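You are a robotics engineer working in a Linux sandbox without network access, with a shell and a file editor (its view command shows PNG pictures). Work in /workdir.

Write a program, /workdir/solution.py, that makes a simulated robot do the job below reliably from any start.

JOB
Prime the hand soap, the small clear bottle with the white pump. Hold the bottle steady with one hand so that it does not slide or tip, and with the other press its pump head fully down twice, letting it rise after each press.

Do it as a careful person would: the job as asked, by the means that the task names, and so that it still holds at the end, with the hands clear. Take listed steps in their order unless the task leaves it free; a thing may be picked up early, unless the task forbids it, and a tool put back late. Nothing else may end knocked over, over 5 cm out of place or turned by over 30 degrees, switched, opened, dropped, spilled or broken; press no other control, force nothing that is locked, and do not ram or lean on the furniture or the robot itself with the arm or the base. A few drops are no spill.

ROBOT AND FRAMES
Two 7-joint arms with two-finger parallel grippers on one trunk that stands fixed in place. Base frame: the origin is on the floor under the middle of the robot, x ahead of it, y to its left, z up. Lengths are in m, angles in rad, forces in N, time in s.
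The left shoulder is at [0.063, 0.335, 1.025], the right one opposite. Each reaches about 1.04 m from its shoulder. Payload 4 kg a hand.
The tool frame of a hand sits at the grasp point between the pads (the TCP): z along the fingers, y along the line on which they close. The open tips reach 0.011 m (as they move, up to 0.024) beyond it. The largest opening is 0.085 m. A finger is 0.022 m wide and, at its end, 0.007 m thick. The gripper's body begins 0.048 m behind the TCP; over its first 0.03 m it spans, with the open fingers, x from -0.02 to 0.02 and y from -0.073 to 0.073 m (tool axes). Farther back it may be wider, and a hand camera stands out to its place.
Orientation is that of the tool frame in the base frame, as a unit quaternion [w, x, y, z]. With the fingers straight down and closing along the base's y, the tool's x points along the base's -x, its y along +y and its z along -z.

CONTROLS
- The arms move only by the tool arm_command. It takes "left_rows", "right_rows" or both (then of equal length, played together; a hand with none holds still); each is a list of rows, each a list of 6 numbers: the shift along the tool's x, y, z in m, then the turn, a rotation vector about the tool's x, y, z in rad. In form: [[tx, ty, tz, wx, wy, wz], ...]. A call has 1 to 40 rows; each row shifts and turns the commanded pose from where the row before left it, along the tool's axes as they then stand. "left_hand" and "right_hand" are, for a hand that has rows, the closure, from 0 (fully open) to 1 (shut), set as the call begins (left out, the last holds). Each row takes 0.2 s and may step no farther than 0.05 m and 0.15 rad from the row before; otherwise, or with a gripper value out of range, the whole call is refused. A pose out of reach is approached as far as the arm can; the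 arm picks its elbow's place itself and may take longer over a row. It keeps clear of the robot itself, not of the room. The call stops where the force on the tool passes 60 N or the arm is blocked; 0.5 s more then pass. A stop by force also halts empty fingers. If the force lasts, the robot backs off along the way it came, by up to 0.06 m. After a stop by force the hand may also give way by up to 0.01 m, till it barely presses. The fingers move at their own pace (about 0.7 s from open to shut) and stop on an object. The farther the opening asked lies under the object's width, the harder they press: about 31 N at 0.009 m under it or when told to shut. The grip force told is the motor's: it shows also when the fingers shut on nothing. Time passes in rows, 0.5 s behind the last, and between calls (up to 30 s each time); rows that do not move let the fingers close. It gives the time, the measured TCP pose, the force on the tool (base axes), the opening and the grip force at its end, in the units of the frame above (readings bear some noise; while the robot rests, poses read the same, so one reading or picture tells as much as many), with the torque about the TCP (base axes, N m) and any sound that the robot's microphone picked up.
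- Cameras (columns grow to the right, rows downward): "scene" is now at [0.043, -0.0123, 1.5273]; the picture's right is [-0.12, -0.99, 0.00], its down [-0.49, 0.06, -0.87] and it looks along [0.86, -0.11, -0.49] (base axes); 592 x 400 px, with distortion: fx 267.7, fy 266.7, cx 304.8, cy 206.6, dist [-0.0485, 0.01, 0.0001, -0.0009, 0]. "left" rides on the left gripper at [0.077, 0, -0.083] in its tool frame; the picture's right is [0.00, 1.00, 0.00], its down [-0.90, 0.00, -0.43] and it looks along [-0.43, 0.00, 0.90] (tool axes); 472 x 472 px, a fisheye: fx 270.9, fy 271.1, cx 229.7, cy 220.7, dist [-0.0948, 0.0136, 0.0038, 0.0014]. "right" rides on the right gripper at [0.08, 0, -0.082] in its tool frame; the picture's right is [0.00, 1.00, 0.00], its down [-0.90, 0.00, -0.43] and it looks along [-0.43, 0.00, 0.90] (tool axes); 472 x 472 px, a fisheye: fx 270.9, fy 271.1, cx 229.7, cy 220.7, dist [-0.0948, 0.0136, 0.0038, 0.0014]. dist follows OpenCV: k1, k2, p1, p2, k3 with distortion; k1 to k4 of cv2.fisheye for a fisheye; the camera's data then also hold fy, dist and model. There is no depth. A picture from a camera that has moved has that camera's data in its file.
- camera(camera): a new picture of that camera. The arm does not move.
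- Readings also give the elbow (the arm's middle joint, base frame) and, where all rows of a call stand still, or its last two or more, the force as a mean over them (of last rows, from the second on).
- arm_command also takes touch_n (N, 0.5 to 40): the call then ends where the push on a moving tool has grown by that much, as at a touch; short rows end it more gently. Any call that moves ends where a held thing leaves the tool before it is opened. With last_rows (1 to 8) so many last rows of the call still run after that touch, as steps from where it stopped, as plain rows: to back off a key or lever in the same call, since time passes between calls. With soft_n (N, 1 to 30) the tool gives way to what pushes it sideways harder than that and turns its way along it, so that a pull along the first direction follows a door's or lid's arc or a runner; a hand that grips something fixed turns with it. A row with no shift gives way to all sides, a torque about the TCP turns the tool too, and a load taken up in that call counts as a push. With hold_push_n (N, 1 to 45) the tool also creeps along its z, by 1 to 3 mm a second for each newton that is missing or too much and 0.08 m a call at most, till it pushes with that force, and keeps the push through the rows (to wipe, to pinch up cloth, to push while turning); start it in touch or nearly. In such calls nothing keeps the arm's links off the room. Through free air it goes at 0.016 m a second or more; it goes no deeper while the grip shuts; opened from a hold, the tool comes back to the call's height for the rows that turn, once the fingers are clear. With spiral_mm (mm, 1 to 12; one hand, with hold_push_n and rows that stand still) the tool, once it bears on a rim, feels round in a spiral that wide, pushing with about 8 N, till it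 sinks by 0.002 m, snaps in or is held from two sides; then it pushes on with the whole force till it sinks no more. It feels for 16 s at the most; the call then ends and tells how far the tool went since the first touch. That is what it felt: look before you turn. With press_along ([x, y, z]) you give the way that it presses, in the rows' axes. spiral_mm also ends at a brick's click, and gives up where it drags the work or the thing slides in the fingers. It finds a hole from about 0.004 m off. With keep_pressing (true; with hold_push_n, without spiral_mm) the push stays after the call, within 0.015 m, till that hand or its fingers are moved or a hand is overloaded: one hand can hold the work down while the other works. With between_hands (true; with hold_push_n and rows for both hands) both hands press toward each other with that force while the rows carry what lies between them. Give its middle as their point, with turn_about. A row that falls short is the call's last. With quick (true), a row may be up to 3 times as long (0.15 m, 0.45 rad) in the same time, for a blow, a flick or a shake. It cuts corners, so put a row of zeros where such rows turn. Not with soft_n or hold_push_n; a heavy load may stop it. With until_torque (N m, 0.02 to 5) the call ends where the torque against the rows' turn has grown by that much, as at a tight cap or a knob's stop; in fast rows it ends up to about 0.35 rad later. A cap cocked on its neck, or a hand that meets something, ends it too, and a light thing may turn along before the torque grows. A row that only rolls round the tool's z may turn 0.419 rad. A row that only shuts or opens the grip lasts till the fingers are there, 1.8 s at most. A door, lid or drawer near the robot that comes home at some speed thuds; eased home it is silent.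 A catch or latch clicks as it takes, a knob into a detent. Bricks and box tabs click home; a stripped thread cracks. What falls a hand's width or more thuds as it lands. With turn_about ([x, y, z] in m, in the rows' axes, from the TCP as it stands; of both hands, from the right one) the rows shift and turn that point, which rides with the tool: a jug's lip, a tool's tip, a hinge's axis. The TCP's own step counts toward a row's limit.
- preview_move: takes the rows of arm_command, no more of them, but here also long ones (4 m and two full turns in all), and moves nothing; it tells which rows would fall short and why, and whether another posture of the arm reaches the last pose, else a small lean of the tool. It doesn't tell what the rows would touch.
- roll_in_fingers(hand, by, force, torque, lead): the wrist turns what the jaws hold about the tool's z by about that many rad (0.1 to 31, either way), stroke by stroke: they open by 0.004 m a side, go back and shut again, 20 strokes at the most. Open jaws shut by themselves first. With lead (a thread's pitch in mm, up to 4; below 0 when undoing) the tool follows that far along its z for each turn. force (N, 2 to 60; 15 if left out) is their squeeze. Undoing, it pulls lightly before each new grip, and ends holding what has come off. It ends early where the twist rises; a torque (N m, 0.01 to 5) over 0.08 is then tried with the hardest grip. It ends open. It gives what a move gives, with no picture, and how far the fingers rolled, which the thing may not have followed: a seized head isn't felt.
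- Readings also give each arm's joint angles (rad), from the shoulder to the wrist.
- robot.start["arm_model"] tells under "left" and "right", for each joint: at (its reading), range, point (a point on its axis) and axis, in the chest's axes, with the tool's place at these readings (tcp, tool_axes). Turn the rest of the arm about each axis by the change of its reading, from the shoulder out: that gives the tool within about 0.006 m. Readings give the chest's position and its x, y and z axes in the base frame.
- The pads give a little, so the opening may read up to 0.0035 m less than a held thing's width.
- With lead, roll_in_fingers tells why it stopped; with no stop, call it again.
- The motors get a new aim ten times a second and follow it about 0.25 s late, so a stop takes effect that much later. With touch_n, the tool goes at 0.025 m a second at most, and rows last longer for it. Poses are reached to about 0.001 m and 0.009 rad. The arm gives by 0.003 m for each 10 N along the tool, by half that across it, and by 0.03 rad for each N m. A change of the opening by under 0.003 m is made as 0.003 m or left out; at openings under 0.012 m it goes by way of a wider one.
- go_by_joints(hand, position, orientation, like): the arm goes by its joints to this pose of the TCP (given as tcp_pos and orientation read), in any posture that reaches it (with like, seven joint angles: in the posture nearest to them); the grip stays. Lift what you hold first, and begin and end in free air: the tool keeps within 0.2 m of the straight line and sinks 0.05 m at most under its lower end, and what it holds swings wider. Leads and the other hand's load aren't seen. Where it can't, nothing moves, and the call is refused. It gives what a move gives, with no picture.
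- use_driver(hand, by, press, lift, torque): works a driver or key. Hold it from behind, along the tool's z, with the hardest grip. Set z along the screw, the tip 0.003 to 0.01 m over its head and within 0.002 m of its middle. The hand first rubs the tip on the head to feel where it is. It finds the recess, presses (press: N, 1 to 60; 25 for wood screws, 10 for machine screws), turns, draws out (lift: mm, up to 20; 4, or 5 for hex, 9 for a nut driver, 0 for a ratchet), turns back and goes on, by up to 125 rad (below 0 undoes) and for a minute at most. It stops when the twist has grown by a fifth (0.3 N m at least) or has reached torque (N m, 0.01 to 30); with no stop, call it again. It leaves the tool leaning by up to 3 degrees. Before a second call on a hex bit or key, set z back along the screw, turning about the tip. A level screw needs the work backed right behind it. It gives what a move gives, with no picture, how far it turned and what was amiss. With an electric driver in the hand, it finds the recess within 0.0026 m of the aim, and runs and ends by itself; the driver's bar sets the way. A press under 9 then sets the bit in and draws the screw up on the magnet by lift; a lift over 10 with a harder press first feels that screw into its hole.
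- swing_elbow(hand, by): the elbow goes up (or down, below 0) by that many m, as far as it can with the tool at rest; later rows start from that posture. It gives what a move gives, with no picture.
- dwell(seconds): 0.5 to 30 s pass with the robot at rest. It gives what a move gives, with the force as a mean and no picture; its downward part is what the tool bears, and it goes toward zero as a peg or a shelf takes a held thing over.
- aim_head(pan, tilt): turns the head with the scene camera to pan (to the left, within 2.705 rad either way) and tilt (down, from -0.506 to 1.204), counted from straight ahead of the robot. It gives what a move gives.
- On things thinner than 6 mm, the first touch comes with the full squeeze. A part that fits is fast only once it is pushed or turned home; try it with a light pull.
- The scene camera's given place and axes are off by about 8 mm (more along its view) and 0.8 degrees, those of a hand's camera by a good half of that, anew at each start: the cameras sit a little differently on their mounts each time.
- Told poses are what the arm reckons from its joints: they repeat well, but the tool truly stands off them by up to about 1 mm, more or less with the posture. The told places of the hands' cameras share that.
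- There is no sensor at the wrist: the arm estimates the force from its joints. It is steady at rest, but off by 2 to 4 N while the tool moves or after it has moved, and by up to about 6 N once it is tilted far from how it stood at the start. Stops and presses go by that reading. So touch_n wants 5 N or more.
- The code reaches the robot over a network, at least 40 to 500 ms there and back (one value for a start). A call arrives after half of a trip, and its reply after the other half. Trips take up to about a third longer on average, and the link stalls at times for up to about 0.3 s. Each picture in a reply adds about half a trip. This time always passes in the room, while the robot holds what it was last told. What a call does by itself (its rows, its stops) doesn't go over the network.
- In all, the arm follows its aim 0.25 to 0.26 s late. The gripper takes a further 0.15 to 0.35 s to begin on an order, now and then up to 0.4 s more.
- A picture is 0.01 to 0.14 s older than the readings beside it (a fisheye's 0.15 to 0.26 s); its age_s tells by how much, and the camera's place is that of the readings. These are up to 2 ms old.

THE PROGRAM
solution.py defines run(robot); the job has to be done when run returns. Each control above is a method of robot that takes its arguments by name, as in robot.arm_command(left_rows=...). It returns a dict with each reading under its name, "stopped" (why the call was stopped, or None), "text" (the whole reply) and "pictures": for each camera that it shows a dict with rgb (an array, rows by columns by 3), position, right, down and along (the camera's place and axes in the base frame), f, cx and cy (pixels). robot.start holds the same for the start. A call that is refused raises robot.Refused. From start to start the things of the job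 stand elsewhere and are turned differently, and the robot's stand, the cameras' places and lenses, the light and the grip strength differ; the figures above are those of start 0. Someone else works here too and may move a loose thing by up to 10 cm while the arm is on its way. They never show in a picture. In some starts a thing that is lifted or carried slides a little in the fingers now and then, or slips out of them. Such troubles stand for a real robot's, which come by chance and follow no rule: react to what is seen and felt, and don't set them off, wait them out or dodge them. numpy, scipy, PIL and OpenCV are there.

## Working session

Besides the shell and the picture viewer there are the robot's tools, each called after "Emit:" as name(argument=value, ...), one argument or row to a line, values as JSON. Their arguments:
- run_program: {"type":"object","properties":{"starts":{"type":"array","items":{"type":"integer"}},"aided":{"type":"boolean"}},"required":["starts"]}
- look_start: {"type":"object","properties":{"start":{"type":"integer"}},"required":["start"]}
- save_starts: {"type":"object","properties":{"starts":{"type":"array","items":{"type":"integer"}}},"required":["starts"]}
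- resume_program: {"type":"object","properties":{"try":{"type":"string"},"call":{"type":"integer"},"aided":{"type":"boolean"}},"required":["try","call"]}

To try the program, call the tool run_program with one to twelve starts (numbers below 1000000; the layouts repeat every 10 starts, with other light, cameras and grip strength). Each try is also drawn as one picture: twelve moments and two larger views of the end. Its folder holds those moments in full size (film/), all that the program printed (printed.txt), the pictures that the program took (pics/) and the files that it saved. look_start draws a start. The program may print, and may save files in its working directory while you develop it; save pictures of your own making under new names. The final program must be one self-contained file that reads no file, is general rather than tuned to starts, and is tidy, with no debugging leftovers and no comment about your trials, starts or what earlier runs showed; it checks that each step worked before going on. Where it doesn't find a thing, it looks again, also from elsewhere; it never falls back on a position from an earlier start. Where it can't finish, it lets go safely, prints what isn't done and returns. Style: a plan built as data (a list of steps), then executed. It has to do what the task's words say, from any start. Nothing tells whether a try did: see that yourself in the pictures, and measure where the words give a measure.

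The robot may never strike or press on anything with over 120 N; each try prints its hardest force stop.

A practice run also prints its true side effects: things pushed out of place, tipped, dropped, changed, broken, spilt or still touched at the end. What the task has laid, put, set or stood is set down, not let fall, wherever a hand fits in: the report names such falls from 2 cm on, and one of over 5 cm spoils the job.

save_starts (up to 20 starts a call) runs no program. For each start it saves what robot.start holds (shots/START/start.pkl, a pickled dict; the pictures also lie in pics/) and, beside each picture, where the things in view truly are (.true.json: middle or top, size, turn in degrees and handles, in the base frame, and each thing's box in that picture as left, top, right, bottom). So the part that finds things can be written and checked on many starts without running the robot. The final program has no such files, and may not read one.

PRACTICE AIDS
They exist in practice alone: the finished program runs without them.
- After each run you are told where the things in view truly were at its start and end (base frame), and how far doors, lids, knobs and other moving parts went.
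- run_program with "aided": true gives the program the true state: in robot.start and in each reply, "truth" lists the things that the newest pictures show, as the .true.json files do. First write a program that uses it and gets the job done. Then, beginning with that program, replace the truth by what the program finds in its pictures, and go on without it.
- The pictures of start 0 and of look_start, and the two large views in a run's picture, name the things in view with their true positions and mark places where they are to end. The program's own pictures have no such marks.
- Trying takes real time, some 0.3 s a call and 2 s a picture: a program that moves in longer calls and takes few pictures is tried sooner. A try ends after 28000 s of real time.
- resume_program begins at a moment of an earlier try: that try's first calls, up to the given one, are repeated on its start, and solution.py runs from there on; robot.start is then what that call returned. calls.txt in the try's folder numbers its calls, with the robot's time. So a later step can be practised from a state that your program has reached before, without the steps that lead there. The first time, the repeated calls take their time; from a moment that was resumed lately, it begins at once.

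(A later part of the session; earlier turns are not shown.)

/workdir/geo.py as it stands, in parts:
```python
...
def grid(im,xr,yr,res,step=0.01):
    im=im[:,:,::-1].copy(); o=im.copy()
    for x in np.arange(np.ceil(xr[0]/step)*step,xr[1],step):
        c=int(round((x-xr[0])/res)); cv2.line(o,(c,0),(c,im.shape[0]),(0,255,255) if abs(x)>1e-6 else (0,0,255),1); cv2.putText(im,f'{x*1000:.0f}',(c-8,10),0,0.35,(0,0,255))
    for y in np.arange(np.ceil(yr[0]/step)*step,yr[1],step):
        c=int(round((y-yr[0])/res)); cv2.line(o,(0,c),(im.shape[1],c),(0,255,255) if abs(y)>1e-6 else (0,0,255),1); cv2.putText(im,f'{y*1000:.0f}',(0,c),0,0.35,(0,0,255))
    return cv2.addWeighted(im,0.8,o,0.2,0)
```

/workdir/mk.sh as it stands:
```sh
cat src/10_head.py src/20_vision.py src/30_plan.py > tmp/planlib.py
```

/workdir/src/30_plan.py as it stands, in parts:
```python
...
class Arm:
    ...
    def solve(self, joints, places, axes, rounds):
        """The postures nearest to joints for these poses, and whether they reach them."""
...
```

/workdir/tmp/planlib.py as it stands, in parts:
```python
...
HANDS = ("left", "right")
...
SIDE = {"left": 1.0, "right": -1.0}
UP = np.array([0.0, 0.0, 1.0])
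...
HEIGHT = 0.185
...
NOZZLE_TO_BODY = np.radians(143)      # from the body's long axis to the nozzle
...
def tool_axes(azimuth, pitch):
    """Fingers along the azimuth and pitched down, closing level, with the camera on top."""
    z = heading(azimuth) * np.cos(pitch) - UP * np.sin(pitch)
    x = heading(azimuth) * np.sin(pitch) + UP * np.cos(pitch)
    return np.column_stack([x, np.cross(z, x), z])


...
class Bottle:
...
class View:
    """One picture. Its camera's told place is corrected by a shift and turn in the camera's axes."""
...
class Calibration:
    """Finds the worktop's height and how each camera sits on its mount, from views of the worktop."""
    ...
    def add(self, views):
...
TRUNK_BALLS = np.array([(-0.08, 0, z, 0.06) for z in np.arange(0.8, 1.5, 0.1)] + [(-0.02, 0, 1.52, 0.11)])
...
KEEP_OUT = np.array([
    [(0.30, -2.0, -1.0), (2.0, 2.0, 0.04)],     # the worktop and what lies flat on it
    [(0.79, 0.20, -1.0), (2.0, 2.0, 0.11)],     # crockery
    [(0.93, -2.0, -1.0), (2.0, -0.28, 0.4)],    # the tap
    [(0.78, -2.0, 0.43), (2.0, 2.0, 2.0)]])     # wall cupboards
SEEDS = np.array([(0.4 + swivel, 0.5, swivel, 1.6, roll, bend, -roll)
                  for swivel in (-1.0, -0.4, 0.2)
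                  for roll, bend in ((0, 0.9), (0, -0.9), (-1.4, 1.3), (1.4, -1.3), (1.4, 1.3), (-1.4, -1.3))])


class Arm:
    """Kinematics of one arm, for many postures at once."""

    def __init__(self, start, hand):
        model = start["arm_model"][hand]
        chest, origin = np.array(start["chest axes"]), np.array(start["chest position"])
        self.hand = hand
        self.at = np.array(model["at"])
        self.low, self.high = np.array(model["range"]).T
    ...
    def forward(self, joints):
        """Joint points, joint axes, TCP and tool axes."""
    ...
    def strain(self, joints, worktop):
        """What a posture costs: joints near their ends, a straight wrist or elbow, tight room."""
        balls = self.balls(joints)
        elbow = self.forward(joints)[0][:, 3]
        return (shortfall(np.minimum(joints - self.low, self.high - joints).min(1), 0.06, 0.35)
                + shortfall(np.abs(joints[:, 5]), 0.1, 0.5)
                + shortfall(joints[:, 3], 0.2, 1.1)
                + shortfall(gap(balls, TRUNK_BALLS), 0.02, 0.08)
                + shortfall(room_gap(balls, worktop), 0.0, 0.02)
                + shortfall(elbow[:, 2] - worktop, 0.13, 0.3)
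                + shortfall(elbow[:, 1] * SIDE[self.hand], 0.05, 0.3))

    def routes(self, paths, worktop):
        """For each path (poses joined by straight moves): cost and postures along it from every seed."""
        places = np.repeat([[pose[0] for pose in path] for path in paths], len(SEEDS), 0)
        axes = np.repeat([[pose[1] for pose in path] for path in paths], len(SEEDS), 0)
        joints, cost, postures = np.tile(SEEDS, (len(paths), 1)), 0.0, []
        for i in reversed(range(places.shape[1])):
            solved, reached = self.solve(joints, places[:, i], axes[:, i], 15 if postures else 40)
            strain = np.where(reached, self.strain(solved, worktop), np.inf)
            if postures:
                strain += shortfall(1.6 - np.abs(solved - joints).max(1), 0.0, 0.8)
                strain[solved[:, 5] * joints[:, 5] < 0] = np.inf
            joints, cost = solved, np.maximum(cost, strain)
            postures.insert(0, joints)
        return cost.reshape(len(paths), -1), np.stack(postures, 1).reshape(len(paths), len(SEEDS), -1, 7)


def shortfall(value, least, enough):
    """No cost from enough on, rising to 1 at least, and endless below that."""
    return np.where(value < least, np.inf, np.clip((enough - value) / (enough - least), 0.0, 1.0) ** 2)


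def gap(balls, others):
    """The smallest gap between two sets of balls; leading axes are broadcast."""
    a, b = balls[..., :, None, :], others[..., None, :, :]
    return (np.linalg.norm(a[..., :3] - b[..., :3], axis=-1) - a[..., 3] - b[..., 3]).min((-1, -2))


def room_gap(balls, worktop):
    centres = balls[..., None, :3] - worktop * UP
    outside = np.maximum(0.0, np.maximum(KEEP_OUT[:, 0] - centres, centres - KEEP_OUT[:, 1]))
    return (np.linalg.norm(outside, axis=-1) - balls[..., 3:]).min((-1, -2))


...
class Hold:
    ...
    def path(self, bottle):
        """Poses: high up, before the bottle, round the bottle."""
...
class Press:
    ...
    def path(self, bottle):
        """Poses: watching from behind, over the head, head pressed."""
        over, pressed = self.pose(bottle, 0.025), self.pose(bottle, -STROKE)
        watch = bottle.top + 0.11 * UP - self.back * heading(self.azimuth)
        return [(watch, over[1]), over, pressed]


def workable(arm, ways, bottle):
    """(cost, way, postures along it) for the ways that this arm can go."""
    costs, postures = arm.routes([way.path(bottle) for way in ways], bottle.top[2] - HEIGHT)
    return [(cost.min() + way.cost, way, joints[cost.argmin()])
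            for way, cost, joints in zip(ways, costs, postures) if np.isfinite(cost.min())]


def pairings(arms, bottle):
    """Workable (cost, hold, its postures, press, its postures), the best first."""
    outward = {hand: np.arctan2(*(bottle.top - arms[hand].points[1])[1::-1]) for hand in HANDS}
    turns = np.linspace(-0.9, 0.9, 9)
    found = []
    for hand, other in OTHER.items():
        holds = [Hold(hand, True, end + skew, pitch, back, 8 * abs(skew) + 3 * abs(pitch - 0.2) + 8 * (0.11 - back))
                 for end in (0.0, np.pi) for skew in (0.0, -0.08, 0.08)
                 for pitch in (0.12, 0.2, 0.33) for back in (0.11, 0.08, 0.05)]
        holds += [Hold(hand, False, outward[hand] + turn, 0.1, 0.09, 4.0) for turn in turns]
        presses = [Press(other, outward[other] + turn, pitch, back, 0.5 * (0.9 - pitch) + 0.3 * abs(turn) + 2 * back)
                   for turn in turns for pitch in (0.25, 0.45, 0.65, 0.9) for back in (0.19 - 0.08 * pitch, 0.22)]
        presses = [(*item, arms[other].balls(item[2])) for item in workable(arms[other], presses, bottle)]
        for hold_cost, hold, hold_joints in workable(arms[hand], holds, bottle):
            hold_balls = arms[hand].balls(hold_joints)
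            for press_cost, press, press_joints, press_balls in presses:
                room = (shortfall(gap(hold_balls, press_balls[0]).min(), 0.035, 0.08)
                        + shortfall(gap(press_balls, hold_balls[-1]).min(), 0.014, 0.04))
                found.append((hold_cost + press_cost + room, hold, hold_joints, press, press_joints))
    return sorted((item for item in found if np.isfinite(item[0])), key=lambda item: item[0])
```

View /workdir/start0/pics/000_scene.png

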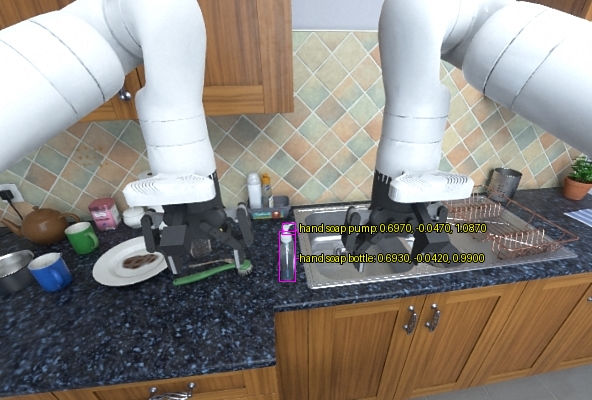

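```bash
cd /workdir; ls runs/004_start0 runs/004_start0/film runs/004_start17; cat runs/004_start0/printed.txt; cat runs/004_start6/printed.txt; cat runs/004_start17/printed.txt; cat runs/004_start0/calls.txt | cut -c1-200; cat tgrid.py
```

```text
runs/004_start0:
calls.txt
film
film.png
pics
printed.txt
shots.pkl
solution.py

runs/004_start0/film:
00_0s.png
01_8s.png
02_16s.png
03_18s.png
04_30s.png
05_38s.png
06_44s.png
07_50s.png
08_57s.png
09_63s.png
10_69s.png
11_72s.png

runs/004_start17:
calls.txt
film
film.png
pics
printed.txt
solution.py
jump left None [-2.117, 0.628, -2.522, 1.876, 0.176, 0.878, 0.225] 0.043131273477024196
jump right None [-2.117, 0.628, -2.52, 1.874, 0.173, 0.881, 0.23] 0.040386585635265676
survey 16.1 [([0.693, -0.042, 0.99], 170.0, None), ([0.697, -0.047, 1.087], None, -0.0)]
Hold(hand='left', on_body=True, turn=3.141592653589793, pitch=0.2, back=0.11, cost=0.0) Press(hand='right', azimuth=np.float64(1.3346646126647184), pitch=0.65, back=0.138, cost=np.float64(0.671))
jump left None [0.12, 0.496, -1.155, 1.854, -1.129, -1.227, 1.164] 0.06380352496649855
jump right None [0.035, 0.606, 0.431, 0.927, -1.164, 1.674, 1.55] 0.0030672171041967733
high 40.6 [([0.693, -0.042, 0.99], 170.0, None), ([0.697, -0.047, 1.087], None, -0.0)]
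move left None [ 0.0002 -0.0004 -0.0001] [0.311, 0.815, -0.939, 2.08, -0.819, -1.522, 0.77] [1.0, -1.0, -2.1]
before 43.6 [([0.693, -0.042, 0.99], 170.0, None), ([0.697, -0.047, 1.087], None, -0.0)]
move left None [0.0004 0.0002 0.    ] [0.257, 0.974, -0.836, 1.808, -0.644, -1.325, 0.855] [0.6, -2.1, -2.8]
round 46.9 [([0.693, -0.042, 0.99], 170.0, None), ([0.697, -0.047, 1.087], None, -0.0)]
0.0457 18.1 [0.57, -2.27, -2.86]
held 50.0 [([0.693, -0.042, 0.99], 170.0, None), ([0.697, -0.047, 1.087], None, -0.0)]
move right None [-0.0002  0.0003  0.    ] [0.248, 0.679, 0.41, 0.997, -1.173, 1.421, 1.531] [1.1, -1.3, 2.8]
move right None [-0.0002 -0.0001  0.0005] [0.25, 0.684, 0.398, 1.049, -1.178, 1.388, 1.581] [2.3, -0.2, 3.1]
    [-0.1913 -0.1071  4.5126] [2.31, -0.16, 3.1] -0.0
move right None [-0.0002 -0.0004  0.0065] [0.246, 0.686, 0.387, 1.084, -1.189, 1.365, 1.62] [2.2, -0.6, 10.6]
    [ 0.006  -0.3132 -5.4128] [2.16, -0.6, 10.41] 0.0044
move right None [-0.0002 -0.0003  0.008 ] [0.246, 0.686, 0.386, 1.094, -1.19, 1.358, 1.632] [1.9, -1.4, 11.9]
    [ 0.0574 -0.1023 -7.8473] [1.94, -1.42, 11.86] 0.0068
move right None [-0.0002 -0.0001  0.0103] [0.244, 0.686, 0.382, 1.101, -1.194, 1.353, 1.641] [2.0, -1.4, 13.3]
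    [ 0.1293  0.0912 -9.5408] [2.0, -1.43, 13.25] 0.0086
move right None [-0.0003 -0.0002  0.0123] [0.243, 0.686, 0.38, 1.11, -1.196, 1.347, 1.651] [2.1, -2.1, 17.1]
    [  0.0684   0.0151 -11.5226] [2.01, -2.01, 16.98] 0.0105
down 60.5 [([0.693, -0.042, 0.99], 170.0, None), ([0.697, -0.046, 1.077], None, 0.0105)]
move right None [-0.0002 -0.0001 -0.0001] [0.236, 0.675, 0.382, 0.997, -1.157, 1.41, 1.527] [1.2, -0.9, 0.9]
up 62.9 [([0.693, -0.042, 0.99], 170.0, None), ([0.697, -0.047, 1.087], None, -0.0)]
move right None [-0.0002 -0.0002 -0.0001] [0.023, 0.604, 0.401, 0.927, -1.147, 1.663, 1.546] [1.5, -0.2, 2.4]
move left None [ 0.0008  0.     -0.0006] [0.309, 0.815, -0.939, 2.079, -0.82, -1.522, 0.773] [1.9, -2.5, -2.9]
move left None [ 0.0003 -0.0002 -0.0004] [0.129, 0.489, -1.14, 1.852, -1.136, -1.216, 1.162] [0.6, -2.4, -2.5]
end 71.7 [([0.693, -0.042, 0.99], 170.0, None), ([0.697, -0.046, 1.087], None, -0.0)]
jump left None [-2.117, 0.627, -2.517, 1.873, 0.168, 0.883, 0.236] 0.03538002851392674
jump right None [-2.129, 0.623, -2.525, 1.876, 0.166, 0.878, 0.236] 0.03368473176482861
survey 20.3 [([0.874, -0.104, 0.99], 74.0, None), ([0.869, -0.108, 1.087], None, -0.0)]
Hold(hand='right', on_body=True, turn=-0.08, pitch=0.12, back=0.11, cost=0.8800000000000001) Press(hand='left', azimuth=np.float64(-0.4955947919280179), pitch=0.45, back=0.154, cost=np.float64(0.533))
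jump right None [-0.19, 1.082, 0.309, 0.431, -1.717, 1.536, 1.487] 0.013730865356357203
jump left None [-0.131, 0.752, -1.276, 1.311, -1.595, -0.695, 2.18] 0.03480357906952225
high 46.0 [([0.874, -0.104, 0.99], 74.0, None), ([0.869, -0.108, 1.087], None, -0.0)]
move right None [ 0.0005  0.0003 -0.0005] [-0.168, 1.196, 0.283, 0.731, -1.733, 1.539, 1.899] [1.5, -1.2, 0.4]
before 49.8 [([0.874, -0.104, 0.99], 74.0, None), ([0.869, -0.108, 1.087], None, -0.0)]
move right None [0.0002 0.0002 0.    ] [-0.033, 1.319, 0.274, 0.567, -1.782, 1.372, 1.85] [0.9, -0.2, 0.2]
round 54.0 [([0.874, -0.104, 0.99], 74.0, None), ([0.869, -0.108, 1.087], None, -0.0)]
0.0465 19.4 [0.93, -0.17, 0.25]
held 57.9 [([0.874, -0.104, 0.99], 73.0, None), ([0.869, -0.108, 1.087], None, -0.0)]
move left None [ 0.0003  0.0001 -0.0005] [0.159, 1.059, -1.183, 0.803, -1.602, -0.674, 2.48] [1.2, -1.6, -0.4]
move left None [ 0.0001  0.0001 -0.0001] [0.147, 1.068, -1.154, 0.853, -1.56, -0.637, 2.409] [0.5, -1.9, -0.4]
    [0.1341 0.11   3.8749] [0.47, -1.97, -0.47] -0.0
move left None [-0.0005 -0.0001  0.0073] [0.138, 1.068, -1.127, 0.89, -1.52, -0.606, 2.346] [0.2, -1.5, 5.6]
    [-0.236  -0.2071 -4.5085] [0.28, -1.59, 5.64] 0.0037
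move left None [-0.0006  0.0001  0.0092] [0.136, 1.068, -1.122, 0.899, -1.51, -0.599, 2.328] [0.8, -1.4, 7.9]
    [-0.3011 -0.0115 -6.5805] [0.8, -1.24, 7.82] 0.0057
move left None [-0.0005 -0.0001  0.0115] [0.134, 1.068, -1.115, 0.908, -1.497, -0.59, 2.311] [1.3, -1.3, 9.1]
    [-0.1486 -0.2275 -8.2345] [1.15, -1.26, 9.12] 0.0074
move left None [-0.0008 -0.0002  0.0133] [0.133, 1.068, -1.108, 0.916, -1.485, -0.583, 2.292] [1.5, -1.8, 10.4]
    [ -0.3704  -0.3923 -10.3485] [1.44, -1.61, 10.3] 0.0093
down 70.6 [([0.874, -0.104, 0.99], 73.0, None), ([0.869, -0.108, 1.078], None, 0.0093)]
move left None [-0.0004  0.0001 -0.0002] [0.159, 1.054, -1.173, 0.806, -1.611, -0.67, 2.477] [0.1, -1.5, -2.1]
up 73.5 [([0.874, -0.104, 0.99], 73.0, None), ([0.869, -0.108, 1.087], None, -0.0)]
move left None [-0.0005  0.0003  0.    ] [-0.127, 0.747, -1.26, 1.309, -1.607, -0.684, 2.182] [0.9, -1.8, -0.3]
move right None [-0.0006 -0.      0.0003] [-0.164, 1.194, 0.298, 0.735, -1.745, 1.546, 1.899] [1.3, -0.6, 0.2]
move right None [-0.0003 -0.0005  0.0001] [-0.202, 1.091, 0.269, 0.41, -1.686, 1.532, 1.482] [0.8, -0.3, 1.1]
end 83.5 [([0.874, -0.104, 0.99], 73.0, None), ([0.869, -0.108, 1.087], None, -0.0)]
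jump left None [-2.117, 0.627, -2.52, 1.873, 0.173, 0.883, 0.229] 0.040532138143795776
Traceback (most recent call last):
  File "solution.py", line 286, in run
    jump(h,pose,j[0,c[0].argmin(),0])
    ~~~~^^^^^^^^^^^^^^^^^^^^^^^^^^^^^
  File "solution.py", line 272, in jump
    st['r']=robot.go_by_joints(hand=h,position=pose[0].tolist(),orientation=Rotation.from_matrix(pose[1]).as_quat(scalar_first=True).tolist(),like=list(map(float,like)))
            ~~~~~~~~~~~~~~~~~~^^^^^^^^^^^^^^^^^^^^^^^^^^^^^^^^^^^^^^^^^^^^^^^^^^^^^^^^^^^^^^^^^^^^^^^^^^^^^^^^^^^^^^^^^^^^^^^^^^^^^^^^^^^^^^^^^^^^^^^^^^^^^^^^^^^^^^^^^^^
Refused: it found no way there; nothing moved
1 7.6 s go_by_joints
2 16.1 s go_by_joints
3 17.4 s aim_head
4 17.6 s camera
5 17.9 s camera
6 18.2 s camera
7 29.8 s go_by_joints
8 38.1 s go_by_joints
9 40.6 s arm_command
10 40.8 s camera
11 41.1 s camera
12 43.6 s arm_command
13 43.8 s camera
14 44.1 s camera
15 46.9 s arm_command
16 47.1 s camera
17 47.4 s camera
18 50.0 s arm_command
19 50.2 s camera
20 50.5 s camera
21 52.6 s arm_command
22 54.7 s arm_command
23 56.6 s arm_command
24 57.9 s arm_command
25 59.2 s arm_command
26 60.5 s arm_command
27 60.7 s camera
28 62.9 s arm_command
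29 63.1 s camera
30 65.3 s arm_command
31 67.3 s arm_command
32 69.2 s arm_command
33 71.7 s arm_command
34 71.8 s camera
35 72.1 s camera
import os; os.environ['OMP_NUM_THREADS']='1'; os.environ['OPENBLAS_NUM_THREADS']='1'
import sys,pickle,time; sys.path.insert(0,'tmp')
from planlib import *
from multiprocessing import Pool
s=pickle.load(open('shots/0/start.pkl','rb'))
arms={h:Arm(s,h) for h in HANDS}
def f(a):
    x,y,yaw=a; b=Bottle(np.array([x,y,1.095]),np.radians(yaw)+NOZZLE_TO_BODY); P=pairings(arms,b)
    if not P: return ' --- '
    c,h=P[0][:2]; return (h.hand[0].upper() if h.on_body else 'c')+'%.1f '%c
if __name__=='__main__':
  with Pool(2) as p:
    for x in (0.46,0.55,0.63,0.72,0.8,0.88,0.96):
        for y in (-0.12,0.0,0.12):
            print(x,y,'\t',''.join(p.map(f,[(x,y,a) for a in range(-75,91,15)])),flush=True)
```

```bash
cd /workdir; cat > t1.py <<'EOF'
import os; os.environ['OMP_NUM_THREADS']='1'; os.environ['OPENBLAS_NUM_THREADS']='1'
import sys,pickle,time; sys.path.insert(0,'tmp')
from planlib import *
np.set_printoptions(precision=2,suppress=True,linewidth=200)
for n in range(20):
    s=pickle.load(open(f'shots/{n}/start.pkl','rb'))
    if n==0: print(np.array(s['arm_model']['left']['range']).T, np.array(s['arm_model']['right']['range']).T, list(s.keys()))
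    t=time.time(); v=[View(c,p) for c,p in s['pictures'].items()]; cal=Calibration(v); cal.add(v)
    print(n,np.array(s['left_joint angles']),np.array(s['right_joint angles']),np.array(s['left_tcp_pos']),np.array(s['right_tcp_pos']),'%.3f %.4f'%(cal.grid[0,0,2],cal.worktop),cal.support,'%.1fs'%(time.time()-t))
EOF
sh mk.sh; python t1.py
```

```text
[[-3.05 -2.2  -3.05  0.03 -3.05 -2.04 -3.05]
 [ 3.05  2.2   3.05  2.53  3.05  2.04  3.05]] [[-3.05 -2.2  -3.05  0.03 -3.05 -2.04 -3.05]
 [ 3.05  2.2   3.05  2.53  3.05  2.04  3.05]] ['stopped', 'text', 't', 'left_tcp_pos', 'left_orientation', 'left_contact_force', 'left_moment', 'left_gripper_width', 'left_gripper_force', 'left_joint angles', 'left_elbow', 'right_tcp_pos', 'right_orientation', 'right_contact_force', 'right_moment', 'right_gripper_width', 'right_gripper_force', 'right_joint angles', 'right_elbow', 'chest position', 'chest axes', 'head pan, tilt', 'pictures', 'arm_model']
0 [ 0.54  0.25 -0.18  0.9   0.05  2.    2.44] [ 0.49  0.04 -0.01  1.14  0.    1.96  2.64] [0.36 0.09 1.26] [ 0.33 -0.18  1.26] 0.880 0.9053 203 1.4s
1 [ 0.66 -0.02  0.2   1.2   0.    1.96  2.68] [ 0.66  0.26 -0.02  0.88  0.01  2.01  2.47] [0.32 0.2  1.26] [ 0.37 -0.09  1.26] 0.850 0.8977 213 1.3s
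2 [ 0.59  0.22 -0.07  0.93  0.02  2.    2.48] [ 0.48  0.02 -0.    1.16  0.    1.96  2.66] [0.36 0.1  1.26] [ 0.32 -0.19  1.26] 0.880 0.8968 154 1.2s
3 [ 0.5   0.06 -0.01  1.12  0.    1.96  2.63] [ 0.54  0.15 -0.07  1.01  0.01  1.98  2.54] [0.33 0.18 1.26] [ 0.35 -0.13  1.26] 0.910 0.9169 169 1.3s
4 [ 0.47  0.08 -0.07  1.1   0.01  1.97  2.61] [ 0.51  0.13 -0.07  1.04  0.01  1.97  2.56] [0.34 0.17 1.26] [ 0.35 -0.14  1.26] 0.880 0.9045 195 1.2s
5 [ 0.51  0.2  -0.17  0.96  0.04  1.99  2.48] [ 0.49  0.05 -0.02  1.13  0.    1.96  2.63] [0.36 0.11 1.25] [ 0.33 -0.18  1.26] 0.910 0.9263 204 1.1s
6 [ 0.59  0.29 -0.16  0.83  0.05  2.02  2.41] [ 1.62 -0.13  0.99  1.24  0.12  1.97  2.56] [0.37 0.07 1.26] [ 0.31 -0.22  1.26] 0.910 0.9096 187 1.2s
7 [ 0.49  0.05 -0.02  1.13  0.    1.96  2.63] [ 0.66  0.25 -0.01  0.89  0.    2.    2.48] [0.33 0.18 1.26] [ 0.37 -0.09  1.26] 0.940 0.9198 193 1.1s
8 [ 0.6   0.17 -0.01  0.99  0.    1.98  2.54] [ 0.5   0.11 -0.07  1.06  0.01  1.97  2.57] [0.35 0.13 1.26] [ 0.34 -0.15  1.26] 0.880 0.8996 229 1.2s
9 [ 0.49  0.09 -0.06  1.09  0.01  1.97  2.6 ] [ 0.69  0.3  -0.01  0.81  0.    2.03  2.44] [0.34 0.16 1.26] [ 0.37 -0.07  1.26] 0.910 0.9170 199 1.1s
10 [ 0.42  0.12 -0.17  1.06  0.02  1.97  2.56] [ 0.47  0.03 -0.01  1.15  0.    1.96  2.65] [0.34 0.15 1.26] [ 0.33 -0.19  1.26] 0.910 0.9235 205 1.2s
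11 [ 0.53 -0.01  0.07  1.19  0.    1.96  2.69] [ 0.59  0.22 -0.07  0.93  0.02  2.    2.49] [0.32 0.2  1.26] [ 0.36 -0.11  1.26] 0.880 0.9088 224 1.1s
12 [ 0.62  0.21 -0.01  0.95  0.    1.99  2.51] [ 0.5   0.11 -0.07  1.06  0.01  1.97  2.58] [0.36 0.11 1.26] [ 0.34 -0.15  1.26] 0.880 0.9048 207 1.1s
13 [0.51 0.   0.04 1.18 0.   1.96 2.68] [ 0.59  0.17 -0.02  0.99  0.01  1.98  2.53] [0.32 0.2  1.26] [ 0.36 -0.13  1.26] 0.910 0.9157 218 1.1s
14 [ 0.49  0.12 -0.08  1.05  0.01  1.97  2.57] [ 0.61  0.25 -0.07  0.89  0.02  2.    2.46] [0.35 0.15 1.26] [ 0.36 -0.09  1.26] 0.880 0.9062 162 1.0s
15 [ 0.53  0.15 -0.07  1.01  0.01  1.98  2.54] [ 0.49  0.05 -0.02  1.13  0.    1.96  2.63] [0.35 0.13 1.26] [ 0.33 -0.18  1.26] 0.880 0.9090 195 1.1s
16 [ 0.72  0.28  0.05  0.84 -0.02  2.02  2.47] [ 0.48  0.06 -0.04  1.12  0.    1.96  2.62] [0.37 0.08 1.26] [ 0.33 -0.17  1.26] 0.850 0.8923 264 1.3s
17 [ 0.43  0.07 -0.1   1.11  0.01  1.97  2.61] [ 0.48  0.19 -0.19  0.97  0.04  1.99  2.49] [0.34 0.17 1.26] [ 0.36 -0.12  1.26] 0.910 0.9185 175 1.1s
18 [ 0.62  0.24 -0.05  0.9   0.01  2.    2.48] [ 0.49  0.05 -0.02  1.13  0.    1.96  2.63] [0.36 0.1  1.26] [ 0.33 -0.18  1.26] 0.880 0.9155 224 1.2s
19 [ 0.81 -0.07  0.35  1.24  0.02  1.96  2.69] [ 0.67  0.28 -0.04  0.84  0.01  2.02  2.45] [0.3  0.22 1.26] [ 0.37 -0.08  1.26] 0.880 0.9055 172 1.3s
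```

```bash
cd /workdir; python - <<'EOF'
import re
p='src/30_plan.py'; s=open(p).read()
s=s.replace('''    [(0.79, 0.20, -1.0), (2.0, 2.0, 0.11)],     # crockery
    [(0.93, -2.0, -1.0), (2.0, -0.28, 0.4)],    # the tap
    [(0.78, -2.0, 0.43), (2.0, 2.0, 2.0)]])     # wall cupboards
''','''    [(0.755, 0.17, -1.0), (2.0, 2.0, 0.11)],    # crockery
    [(0.84, -2.0, -1.0), (2.0, -0.40, 0.4)],    # the tap
    [(0.78, -2.0, 0.43), (2.0, 2.0, 2.0)]])     # wall cupboards
# Joint moves also stay above every place where the bottle might stand.
KEEP_OUT_SWINGING = np.vstack([KEEP_OUT, [[(0.43, -0.22, -1.0), (2.0, 0.22, HEIGHT)]]])
''')
s=s.replace('''room_gap(balls, worktop), 0.0, 0.02)''','''room_gap(balls, worktop, KEEP_OUT), 0.0, 0.02)''')
s=s.replace('''def room_gap(balls, worktop):
    centres = balls[..., None, :3] - worktop * UP
    outside = np.maximum(0.0, np.maximum(KEEP_OUT[:, 0] - centres, centres - KEEP_OUT[:, 1]))''','''def room_gap(balls, worktop, boxes):
    centres = balls[..., None, :3] - worktop * UP
    outside = np.maximum(0.0, np.maximum(boxes[:, 0] - centres, centres - boxes[:, 1]))''')
s=s.replace('''    def routes(self, paths, worktop):
        """For each path (poses joined by straight moves): cost and postures along it from every seed."""''','''    def swing_cost(self, start, goals, worktop):
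        """What the joint move from start to each goal costs: its length, a wide swing, tight room."""
        joints = np.linspace(start, goals, SWING_SAMPLES)
        balls = self.balls(joints.reshape(-1, 7)).reshape(SWING_SAMPLES, len(goals), -1, 4)
        tcp = self.forward(joints.reshape(-1, 7))[2].reshape(SWING_SAMPLES, -1, 3)
        line = np.linspace(tcp[0], tcp[-1], SWING_SAMPLES)
        stray = np.linalg.norm(tcp[:, None] - line, axis=-1).min(1).max(0)
        sink = line[..., 2].min(0) - tcp[..., 2].min(0)
        return (0.1 * np.abs(goals - start).max(1)
                + shortfall(0.19 - stray, 0.0, 0.03)
                + shortfall(0.045 - sink, 0.0, 0.01)
                + shortfall(gap(balls, TRUNK_BALLS).min(0), 0.02, 0.04)
                + shortfall(room_gap(balls, worktop, KEEP_OUT_SWINGING).min(0), 0.0, 0.025))

    def routes(self, paths, start, worktop):
        """Cost and postures, by path and seed, of a joint move from start and straight moves along the path."""''')
s=s.replace('''            postures.insert(0, joints)
        return cost''','''            postures.insert(0, joints)
        open_ways = np.isfinite(cost)
        if open_ways.any():
            cost[open_ways] += self.swing_cost(start, joints[open_ways], worktop)
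        return cost''')
s=s.replace('''class Arm:''','''class Arm:''').replace('''(-1.4, -1.3))])
''','''(-1.4, -1.3))])
SWING_SAMPLES = 16
''')
s=s.replace('''def workable(arm, ways, bottle):
    """(cost, way, postures along it) for the ways that this arm can go."""
    costs, postures = arm.routes([way.path(bottle) for way in ways], bottle.top[2] - HEIGHT)''','''def workable(arm, start, ways, bottle):
    """(cost, way, postures along it) for the ways that this arm can go."""
    costs, postures = arm.routes([way.path(bottle) for way in ways], start, bottle.top[2] - HEIGHT)''')
s=s.replace('def pairings(arms, bottle):','def pairings(arms, starts, bottle):').replace('workable(arms[other], presses, bottle)','workable(arms[other], starts[other], presses, bottle)').replace('workable(arms[hand], holds, bottle)','workable(arms[hand], starts[hand], holds, bottle)')
open(p,'w').write(s)
EOF
sh mk.sh
cat > tplan.py <<'EOF'
import os; os.environ['OMP_NUM_THREADS']='1'; os.environ['OPENBLAS_NUM_THREADS']='1'
import sys,pickle,time; sys.path.insert(0,'tmp')
from planlib import *
from multiprocessing import Pool
np.set_printoptions(precision=2,suppress=True,linewidth=200)
s=pickle.load(open('shots/6/start.pkl','rb'))
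arms={h:Arm(s,h) for h in HANDS}
starts={}
V=eval(sys.argv[1]) if len(sys.argv)>1 else (0.42,0.24,1.25,0.5,0.6)
for h in HANDS:
    pose=(np.array([V[0],V[1]*SIDE[h],V[2]]),tool_axes(-V[3]*SIDE[h],V[4]))
    c,j=arms[h].routes([[pose]],np.array(s[h+'_joint angles']),0.91)
    o=np.argsort(c[0]); starts[h]=j[0,o[0],0]
    for k in o[:4]: print(h,'%.2f'%c[0,k],j[0,k,0])
L=[(.693,-.042,170),(.538,.096,-130),(.651,-.039,29),(.601,.062,155),(.85,.051,15),(.634,-.033,-138),(.874,-.104,74),(.604,.091,72),(.691,-.045,105),(.622,.087,100),(.5,0,0),(.95,0,90),(.85,.05,100),(.45,.15,10),(.97,-.15,0)]
def one(l):
    x,y,a=l
    t=time.time(); b=Bottle(np.array([x,y,1.095]),np.radians(a)+NOZZLE_TO_BODY)
    P=pairings(arms,starts,b)
    if not P: return f'{l} NONE'
    c,h,hj,p,pj=P[0]
    z=h.path(b)[2][1][:,2]
    return ' '.join(map(str,(x,y,a,len(P),'%.2f %.1fs'%(c,time.time()-t),h.hand,h.on_body,'az %.0f'%np.degrees(np.arctan2(z[1],z[0])),h.pitch,h.back,'| press az %.0f'%np.degrees(p.azimuth),p.pitch,'%.2f'%p.back,'gap %.3f'%gap(arms[p.hand].balls(pj),arms[h.hand].balls(hj)[-1]).min(),hj[0],pj[0])))
with Pool(2) as p:
    for o in p.map(one,L): print(o)
EOF
python tplan.py
```

```text
left 0.15 [-0.29 -0.43 -0.02  1.94 -0.78  0.98  1.  ]
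left 0.17 [-0.48 -0.43 -0.11  1.94 -0.86  1.05  1.08]
left 0.17 [ 0.23 -0.46  0.22  1.95 -0.46  0.8   0.69]
left 0.18 [ 0.32 -0.47  0.26  1.95 -0.38  0.78  0.62]
right 0.19 [ 0.23 -0.45  0.22  1.95 -0.46  0.8   0.69]
right 0.19 [ 0.32 -0.47  0.26  1.95 -0.38  0.78  0.62]
right 0.20 [-0.29 -0.43 -0.02  1.94 -0.78  0.98  1.  ]
right 0.22 [ 0.57 -0.5   0.35  1.95 -0.15  0.74  0.39]
0.693 -0.042 170 1132 1.20 5.5s left True az -10 0.12 0.11 | press az 63 0.9 0.12 gap 0.034 [ 0.13  0.55 -1.17  1.9  -1.   -1.34  1.1 ] [ 0.01  0.45 -0.01  0.98 -0.59  1.39  1.1 ]
0.538 0.096 -130 1289 1.34 5.2s right True az 50 0.2 0.05 | press az -52 0.9 0.12 gap 0.039 [-0.3   0.04 -0.82  2.15  0.75 -0.5  -0.58] [ 0.01 -0.06  0.05  1.62 -0.57  1.21  1.06]
0.651 -0.039 29 1206 1.38 5.4s right True az 29 0.2 0.05 | press az -58 0.9 0.12 gap 0.030 [-0.57  0.1  -1.01  2.12  0.12 -0.4  -0.02] [-0.    0.33 -0.37  1.19 -0.33  1.13  0.76]
0.601 0.062 155 515 2.66 5.1s left True az -25 0.33 0.05 | press az 88 0.65 0.14 gap 0.035 [ 0.46 -0.14 -0.03  2.16 -0.38 -0.13  0.36] [-0.07  0.54 -0.17  1.03 -0.83  1.49  1.49]
0.85 0.051 15 385 1.74 4.9s right True az 15 0.12 0.11 | press az -58 0.25 0.17 gap 0.026 [ 0.02  0.71 -1.02  1.58 -0.81 -0.91  1.21] [-0.31  0.66 -0.17  1.18 -1.31  1.13  1.74]
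0.634 -0.033 -138 1516 1.18 5.0s right True az 42 0.2 0.05 | press az -59 0.9 0.12 gap 0.038 [-0.61  0.13 -0.81  2.08  1.06 -0.59 -0.76] [-0.04  0.29 -0.4   1.25 -0.34  1.12  0.78]
0.874 -0.104 74 138 5.45 4.3s left False az -54 0.1 0.09 | press az 28 0.65 0.14 gap 0.020 [ 0.01  0.76 -0.33  1.15 -1.59  0.64  1.96] [ 0.01  0.41 -0.12  1.23 -0.43  0.68  0.61]
0.604 0.091 72 2781 0.48 5.3s right True az 72 0.2 0.11 | press az -37 0.9 0.12 gap 0.044 [-0.2   0.37 -0.35  1.73 -1.5   1.03  2.04] [-0.08 -0.03 -0.24  1.59 -0.36  1.    0.6 ]
0.691 -0.045 105 1942 0.42 5.4s left True az -75 0.2 0.11 | press az 24 0.9 0.12 gap 0.038 [-0.21  0.59 -0.26  1.35 -1.33  1.2   1.88] [ 0.12  0.18 -0.37  1.38  0.11  0.93 -0.08]
0.622 0.087 100 3685 0.45 5.6s left True az -80 0.2 0.11 | press az 37 0.9 0.12 gap 0.047 [-0.46  0.58 -0.21  1.37 -1.24  1.56  1.94] [ 0.04  0.26 -0.8   1.34  0.32  0.96 -0.22]
0.5 0 0 1331 1.63 5.4s right True az 0 0.2 0.08 | press az -89 0.9 0.12 gap 0.031 [ 0.82  0.25 -0.77  1.97 -1.6  -1.56  0.99] [-0.05  0.3  -0.14  1.21 -0.63  1.56  1.46]
0.95 0 90 14 7.00 3.9s right False az 46 0.1 0.09 | press az -34 0.25 0.17 gap 0.018 [-0.21  0.88 -0.64  1.02 -1.25  0.48  1.81] [ 0.4   0.53  0.42  1.42 -1.83  0.61  1.8 ]
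0.85 0.05 100 186 5.37 4.5s right False az 52 0.1 0.09 | press az -33 0.65 0.14 gap 0.019 [-0.09  0.66 -0.34  1.35 -1.71  0.67  2.1 ] [ 0.05  0.39 -0.15  1.25 -0.42  0.67  0.62]
0.45 0.15 10 654 2.76 4.8s right True az 15 0.2 0.05 | press az -77 0.9 0.12 gap 0.033 [ 0.85  0.43 -0.95  1.82 -1.41 -1.57  1.08] [-0.91  0.1  -0.61  1.48 -0.61  1.63  1.63]
(0.97, -0.15, 0) NONE
```

```bash
cd /workdir; for n in 0 1 2 3 4 5 6 8 9; do echo $n; grep -A2 '^Hold' runs/004_start$n/printed.txt | sed 's/np.float64//g' | cut -c1-220; done; cat > t2.py <<'EOF'
import sys,pickle,time,re; sys.path.insert(0,'tmp')
from planlib import *
np.set_printoptions(precision=3,suppress=True,linewidth=200)
s=pickle.load(open('shots/6/start.pkl','rb'))
arms={h:Arm(s,h) for h in HANDS}
for start in ([-0.29,-0.43,-0.02,1.94,-0.78,0.98,1.],[0.23,-0.45,0.22,1.95,-0.46,0.8,0.69]):
  start=np.array(start)
  for n in (0,1,2,3,4,5,6,8,9):
    L=[l for l in open(f'runs/004_start{n}/printed.txt') if l.startswith('jump')][2:]
    out=f'{n} '
    for l in L:
        h=l.split()[1]; q=np.array(eval(re.search(r'\[.*\]',l).group(0))); a=arms[h]
        J=np.linspace(start,q,16); b=a.balls(J); tcp=a.forward(J)[2]; line=np.linspace(tcp[0],tcp[-1],16)
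        out+=f'{h:5s} stray {np.linalg.norm(tcp[:,None]-line,axis=-1).min(1).max():.3f} sink {line[:,2].min()-tcp[:,2].min():.3f} trunk {gap(b,TRUNK_BALLS).min():.3f} room '+str(np.array([room_gap(b,.91,KEEP_OUT_SWINGING[i:i+1]).min() for i in range(5)]))+' | '
    print(out)
EOF
python t2.py
```

```text
0
Hold(hand='left', on_body=True, turn=3.141592653589793, pitch=0.2, back=0.11, cost=0.0) Press(hand='right', azimuth=(1.3346646126647184), pitch=0.65, back=0.138, cost=(0.671))
jump left None [0.12, 0.496, -1.155, 1.854, -1.129, -1.227, 1.164] 0.06380352496649855
jump right None [0.035, 0.606, 0.431, 0.927, -1.164, 1.674, 1.55] 0.0030672171041967733
1
Hold(hand='right', on_body=True, turn=3.141592653589793, pitch=0.2, back=0.05, cost=0.48) Press(hand='left', azimuth=(-0.9149458903687221), pitch=0.9, back=0.118, cost=(0.371))
jump right None [-0.777, 0.403, -1.632, 2.14, -0.201, -0.36, 0.585] 0.07066272691202313
jump left None [-1.503, 0.314, -1.855, 1.599, -0.087, 1.07, 0.656] 0.0318835029040703
2
Hold(hand='right', on_body=True, turn=0.0, pitch=0.2, back=0.05, cost=0.48) Press(hand='left', azimuth=(-1.24093968279566), pitch=0.9, back=0.118, cost=(0.4385))
jump right None [-0.853, 0.311, -1.485, 2.121, -0.401, -0.452, 0.651] 0.06933828437331302
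jump left None [-0.068, 0.494, -0.44, 0.956, -0.34, 1.339, 0.967] 0.00906071183131174
3
Hold(hand='left', on_body=True, turn=3.141592653589793, pitch=0.33, back=0.05, cost=0.87) Press(hand='right', azimuth=(1.5349000901458334), pitch=0.65, back=0.138, cost=(0.671))
jump left None [-1.395, 0.253, -2.079, 2.133, 2.018, 0.356, -1.909] 0.15457609646643933
jump right None [-0.014, 0.529, -0.054, 1.028, 2.251, -1.522, -1.623] 0.014404465234679704
4
Hold(hand='right', on_body=True, turn=0.0, pitch=0.12, back=0.11, cost=0.24000000000000005) Press(hand='left', azimuth=(-1.0210901303319753), pitch=0.45, back=0.154, cost=(0.7355))
jump right None [0.049, 0.677, -0.948, 1.585, -0.808, -0.862, 1.164] 0.07587495444327219
jump left None [-0.126, 0.651, 0.07, 0.983, 1.983, -1.211, -1.674] 0.011379692861970936
5
Hold(hand='right', on_body=True, turn=3.141592653589793, pitch=0.2, back=0.08, cost=0.24) Press(hand='left', azimuth=(-1.0219147767908967), pitch=0.9, back=0.118, cost=(0.371))
jump right None [-1.112, 0.447, -1.592, 2.11, 0.51, -0.271, -0.002] 0.045516575821904603
jump left None [-0.264, 0.349, -0.764, 1.23, -0.147, 1.098, 0.649] 0.008934207843143471
6
Hold(hand='right', on_body=True, turn=-0.08, pitch=0.12, back=0.11, cost=0.8800000000000001) Press(hand='left', azimuth=(-0.4955947919280179), pitch=0.45, back=0.154, cost=(0.533))
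jump right None [-0.19, 1.082, 0.309, 0.431, -1.717, 1.536, 1.487] 0.013730865356357203
jump left None [-0.131, 0.752, -1.276, 1.311, -1.595, -0.695, 2.18] 0.03480357906952225
8
Hold(hand='left', on_body=True, turn=3.141592653589793, pitch=0.2, back=0.11, cost=0.0) Press(hand='right', azimuth=(0.4320809113308516), pitch=0.9, back=0.118, cost=(0.236))
jump left None [-0.44, 0.682, -0.703, 1.34, 2.058, -0.998, -1.342] 0.030253378050907664
jump right None [-0.161, 0.232, -0.752, 1.363, 0.258, 0.946, -0.169] 0.020038364516425267
9
Hold(hand='left', on_body=True, turn=3.141592653589793, pitch=0.2, back=0.11, cost=0.0) Press(hand='right', azimuth=(0.6457166645326968), pitch=0.9, back=0.118, cost=(0.236))
jump left None [-0.738, 0.679, -0.737, 1.358, 2.166, -1.333, -1.311] 0.04652754965205419
jump right None [-0.223, 0.559, -1.552, 1.337, 0.932, 1.19, -0.599] 0.06606519792634302
0 left  stray 0.075 sink 0.000 trunk 0.154 room [0.195 0.275 0.433 0.175 0.086] | right stray 0.068 sink 0.000 trunk 0.154 room [0.184 0.379 0.178 0.084 0.089] | 
1 right stray 0.152 sink 0.112 trunk 0.143 room [ 0.121  0.3    0.363  0.28  -0.014] | left  stray 0.084 sink 0.084 trunk 0.126 room [0.147 0.288 0.645 0.278 0.002] | 
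2 right stray 0.106 sink 0.077 trunk 0.140 room [0.156 0.327 0.328 0.224 0.011] | left  stray 0.019 sink 0.000 trunk 0.154 room [0.195 0.234 0.494 0.128 0.086] | 
3 left  stray 0.211 sink 0.124 trunk 0.125 room [0.108 0.198 0.566 0.254 0.007] | right stray 0.397 sink 0.000 trunk 0.154 room [0.192 0.322 0.219 0.046 0.089] | 
4 right stray 0.054 sink 0.000 trunk 0.154 room [0.18  0.218 0.295 0.106 0.079] | left  stray 0.367 sink 0.000 trunk 0.153 room [ 0.182  0.166  0.562 -0.018  0.091] | 
5 right stray 0.182 sink 0.129 trunk 0.137 room [ 0.103  0.346  0.296  0.239 -0.018] | left  stray 0.014 sink 0.001 trunk 0.151 room [0.198 0.26  0.509 0.18  0.087] | 
6 right stray 0.125 sink 0.000 trunk 0.152 room [ 0.125  0.399  0.021 -0.025  0.094] | left  stray 0.100 sink 0.000 trunk 0.153 room [0.175 0.233 0.362 0.063 0.091] | 
8 left  stray 0.279 sink 0.000 trunk 0.150 room [ 0.185  0.189  0.473 -0.008  0.086] | right stray 0.033 sink 0.008 trunk 0.153 room [0.197 0.341 0.342 0.166 0.077] | 
9 left  stray 0.282 sink 0.000 trunk 0.145 room [0.194 0.209 0.597 0.006 0.094] | right stray 0.111 sink 0.084 trunk 0.152 room [0.145 0.305 0.419 0.224 0.   ] | 
0 left  stray 0.067 sink 0.000 trunk 0.173 room [0.195 0.298 0.418 0.189 0.086] | right stray 0.038 sink 0.000 trunk 0.188 room [0.184 0.379 0.178 0.084 0.089] | 
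1 right stray 0.123 sink 0.102 trunk 0.168 room [ 0.133  0.294  0.39   0.294 -0.012] | left  stray 0.089 sink 0.087 trunk 0.152 room [ 0.144  0.279  0.627  0.276 -0.001] | 
2 right stray 0.070 sink 0.064 trunk 0.167 room [0.17  0.317 0.357 0.224 0.025] | left  stray 0.023 sink 0.000 trunk 0.186 room [0.195 0.234 0.494 0.128 0.086] | 
3 left  stray 0.161 sink 0.096 trunk 0.150 room [0.137 0.2   0.566 0.261 0.002] | right stray 0.358 sink 0.000 trunk 0.187 room [0.192 0.322 0.228 0.075 0.089] | 
4 right stray 0.058 sink 0.000 trunk 0.183 room [0.18  0.218 0.352 0.106 0.079] | left  stray 0.312 sink 0.000 trunk 0.186 room [ 0.182  0.166  0.552 -0.018  0.091] | 
5 right stray 0.141 sink 0.117 trunk 0.167 room [ 0.116  0.334  0.316  0.239 -0.014] | left  stray 0.016 sink 0.004 trunk 0.178 room [0.195 0.26  0.509 0.18  0.084] | 
6 right stray 0.088 sink 0.000 trunk 0.187 room [ 0.125  0.399  0.021 -0.025  0.094] | left  stray 0.125 sink 0.000 trunk 0.179 room [0.175 0.233 0.349 0.065 0.091] | 
8 left  stray 0.211 sink 0.000 trunk 0.182 room [0.185 0.189 0.46  0.016 0.086] | right stray 0.014 sink 0.002 trunk 0.174 room [0.195 0.341 0.342 0.166 0.085] | 
9 left  stray 0.220 sink 0.000 trunk 0.178 room [0.194 0.209 0.562 0.022 0.094] | right stray 0.091 sink 0.072 trunk 0.164 room [0.158 0.305 0.423 0.224 0.013] | 
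```

```bash
cd /workdir; python - <<'EOF'
p='src/30_plan.py'; s=open(p).read()
a=s.index('    def swing_cost('); b=s.index('    def routes(')
s=s[:a]+'''    def legs(self, start, goals):
        """Postures that divide the swing to each goal into legs, with the TCP on the straight line."""
        even = np.linspace(start, goals, LEGS + 1).reshape(-1, 7)
        _, _, tcp, tool = self.forward(even)
        line = np.linspace(tcp[:len(goals)], tcp[-len(goals):], LEGS + 1)
        return self.solve(even, line.reshape(-1, 3), tool, 8)[0].reshape(LEGS + 1, -1, 7)

    def swept(self, legs):
        """The balls all along these legs, by moment and goal."""
        joints = np.linspace(legs[:-1], legs[1:], 6)
        return self.balls(joints.reshape(-1, 7)).reshape(6 * LEGS, legs.shape[1], -1, 4)

    def swing_cost(self, legs, worktop):
        """What each swing costs: its length, tight room, joints at their ends."""
        balls = self.swept(legs)
        return (0.1 * np.abs(np.diff(legs, axis=0)).max(2).sum(0)
                + shortfall(np.minimum(legs - self.low, self.high - legs)[1:].min((0, 2)), 0.03, 0.06)
                + shortfall(gap(balls, TRUNK_BALLS).min(0), 0.02, 0.04)
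                + shortfall(room_gap(balls, worktop, KEEP_OUT_SWINGING).min(0), 0.0, 0.025))

'''+s[b:]
s=s.replace("self.swing_cost(start, joints[open_ways], worktop)","self.swing_cost(self.legs(start, joints[open_ways]), worktop)")
s=s.replace("SWING_SAMPLES = 16\n","LEGS = 3    # a swing, the way to another posture, takes so many moves by joints\n")
s=s.replace("of a joint move from start and straight moves","of a swing from start and straight moves").replace("# Joint moves also stay","# Swings also stay")
open(p,'w').write(s)
EOF
sh mk.sh; python tplan.py
```

```text
left 0.15 [-0.29 -0.43 -0.02  1.94 -0.78  0.98  1.  ]
left 0.17 [-0.48 -0.43 -0.11  1.94 -0.86  1.05  1.08]
left 0.17 [ 0.23 -0.46  0.22  1.95 -0.46  0.8   0.69]
left 0.18 [ 0.32 -0.47  0.26  1.95 -0.38  0.78  0.62]
right 0.19 [ 0.23 -0.45  0.22  1.95 -0.46  0.8   0.69]
right 0.19 [ 0.32 -0.47  0.26  1.95 -0.38  0.78  0.62]
right 0.20 [-0.29 -0.43 -0.02  1.94 -0.78  0.98  1.  ]
right 0.22 [ 0.57 -0.5   0.35  1.95 -0.15  0.74  0.39]
0.693 -0.042 170 1136 1.21 7.3s left True az -10 0.12 0.11 | press az 63 0.9 0.12 gap 0.034 [ 0.13  0.55 -1.17  1.9  -1.   -1.34  1.1 ] [-0.1   0.46 -0.23  0.98 -0.47  1.35  1.04]
0.538 0.096 -130 1308 1.37 6.6s right True az 50 0.2 0.05 | press az -52 0.9 0.12 gap 0.039 [-0.76  0.17 -1.39  2.14  0.54 -0.41 -0.29] [ 0.01 -0.06  0.05  1.62 -0.57  1.21  1.06]
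0.651 -0.039 29 1249 1.41 7.2s right True az 29 0.2 0.05 | press az -58 0.9 0.12 gap 0.030 [-0.64  0.12 -1.1   2.12  0.07 -0.4   0.05] [-0.    0.33 -0.37  1.19 -0.33  1.13  0.76]
0.601 0.062 155 601 2.58 6.7s left True az -25 0.33 0.05 | press az 88 0.65 0.14 gap 0.035 [-1.55  0.21 -2.17  2.13  2.1   0.28 -2.01] [-0.07  0.54 -0.17  1.03 -0.83  1.49  1.49]
0.85 0.051 15 385 1.80 7.2s right True az 15 0.12 0.11 | press az -58 0.25 0.17 gap 0.026 [ 0.18  0.59 -0.7   1.59 -0.83 -0.76  1.03] [-0.31  0.66 -0.17  1.18 -1.31  1.13  1.74]
0.634 -0.033 -138 1546 1.22 7.4s right True az 42 0.2 0.08 | press az -59 0.9 0.12 gap 0.038 [-1.11  0.3  -1.44  2.11  0.93 -0.4  -0.5 ] [-0.04  0.29 -0.4   1.25 -0.34  1.12  0.78]
0.874 -0.104 74 264 3.08 5.8s right True az 69 0.12 0.11 | press az -28 0.25 0.17 gap 0.051 [-0.29  1.1  -0.24  0.4   1.92 -1.42 -1.67] [-0.18  0.67 -1.14  1.57 -1.   -0.53  1.49]
0.604 0.091 72 2983 0.48 7.2s right True az 72 0.2 0.11 | press az -37 0.9 0.12 gap 0.044 [-0.2   0.37 -0.35  1.73 -1.5   1.03  2.04] [-0.08 -0.03 -0.24  1.59 -0.36  1.    0.6 ]
0.691 -0.045 105 1985 0.43 7.7s left True az -75 0.2 0.11 | press az 24 0.9 0.12 gap 0.038 [-0.21  0.59 -0.26  1.35 -1.33  1.2   1.88] [ 0.12  0.18 -0.37  1.38  0.11  0.93 -0.08]
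0.622 0.087 100 4106 0.45 8.0s left True az -80 0.2 0.11 | press az 37 0.9 0.12 gap 0.047 [-0.46  0.58 -0.21  1.37 -1.24  1.56  1.94] [ 0.04  0.26 -0.8   1.34  0.32  0.96 -0.22]
0.5 0 0 1376 1.64 7.4s right True az 0 0.2 0.08 | press az -89 0.9 0.12 gap 0.031 [ 0.82  0.25 -0.77  1.97 -1.6  -1.56  0.99] [-0.14  0.31 -0.27  1.21 -0.58  1.54  1.43]
0.95 0 90 14 6.51 4.8s left False az -34 0.1 0.09 | press az 46 0.25 0.22 gap 0.018 [ 0.04  0.7  -0.27  1.27 -2.15  0.38  2.4 ] [-0.18  0.59 -0.17  1.29 -1.41  0.79  1.75]
0.85 0.05 100 186 5.38 6.4s right False az 52 0.1 0.09 | press az -33 0.65 0.14 gap 0.019 [-0.09  0.66 -0.34  1.35 -1.71  0.67  2.1 ] [ 0.05  0.39 -0.15  1.25 -0.42  0.67  0.62]
0.45 0.15 10 849 2.15 6.0s right True az 10 0.2 0.08 | press az -77 0.9 0.12 gap 0.030 [ 1.05  0.44 -0.76  1.74 -1.49 -1.63  1.07] [-0.38  0.07 -0.01  1.49 -0.67  1.67  1.68]
0.97 -0.15 0 3 8.46 5.6s left False az -41 0.1 0.09 | press az 37 0.25 0.22 gap 0.018 [ 0.42  0.88  0.22  0.88 -1.86  0.47  1.76] [ 0.03  0.56  0.5   1.38 -1.72  1.09  1.79]
```

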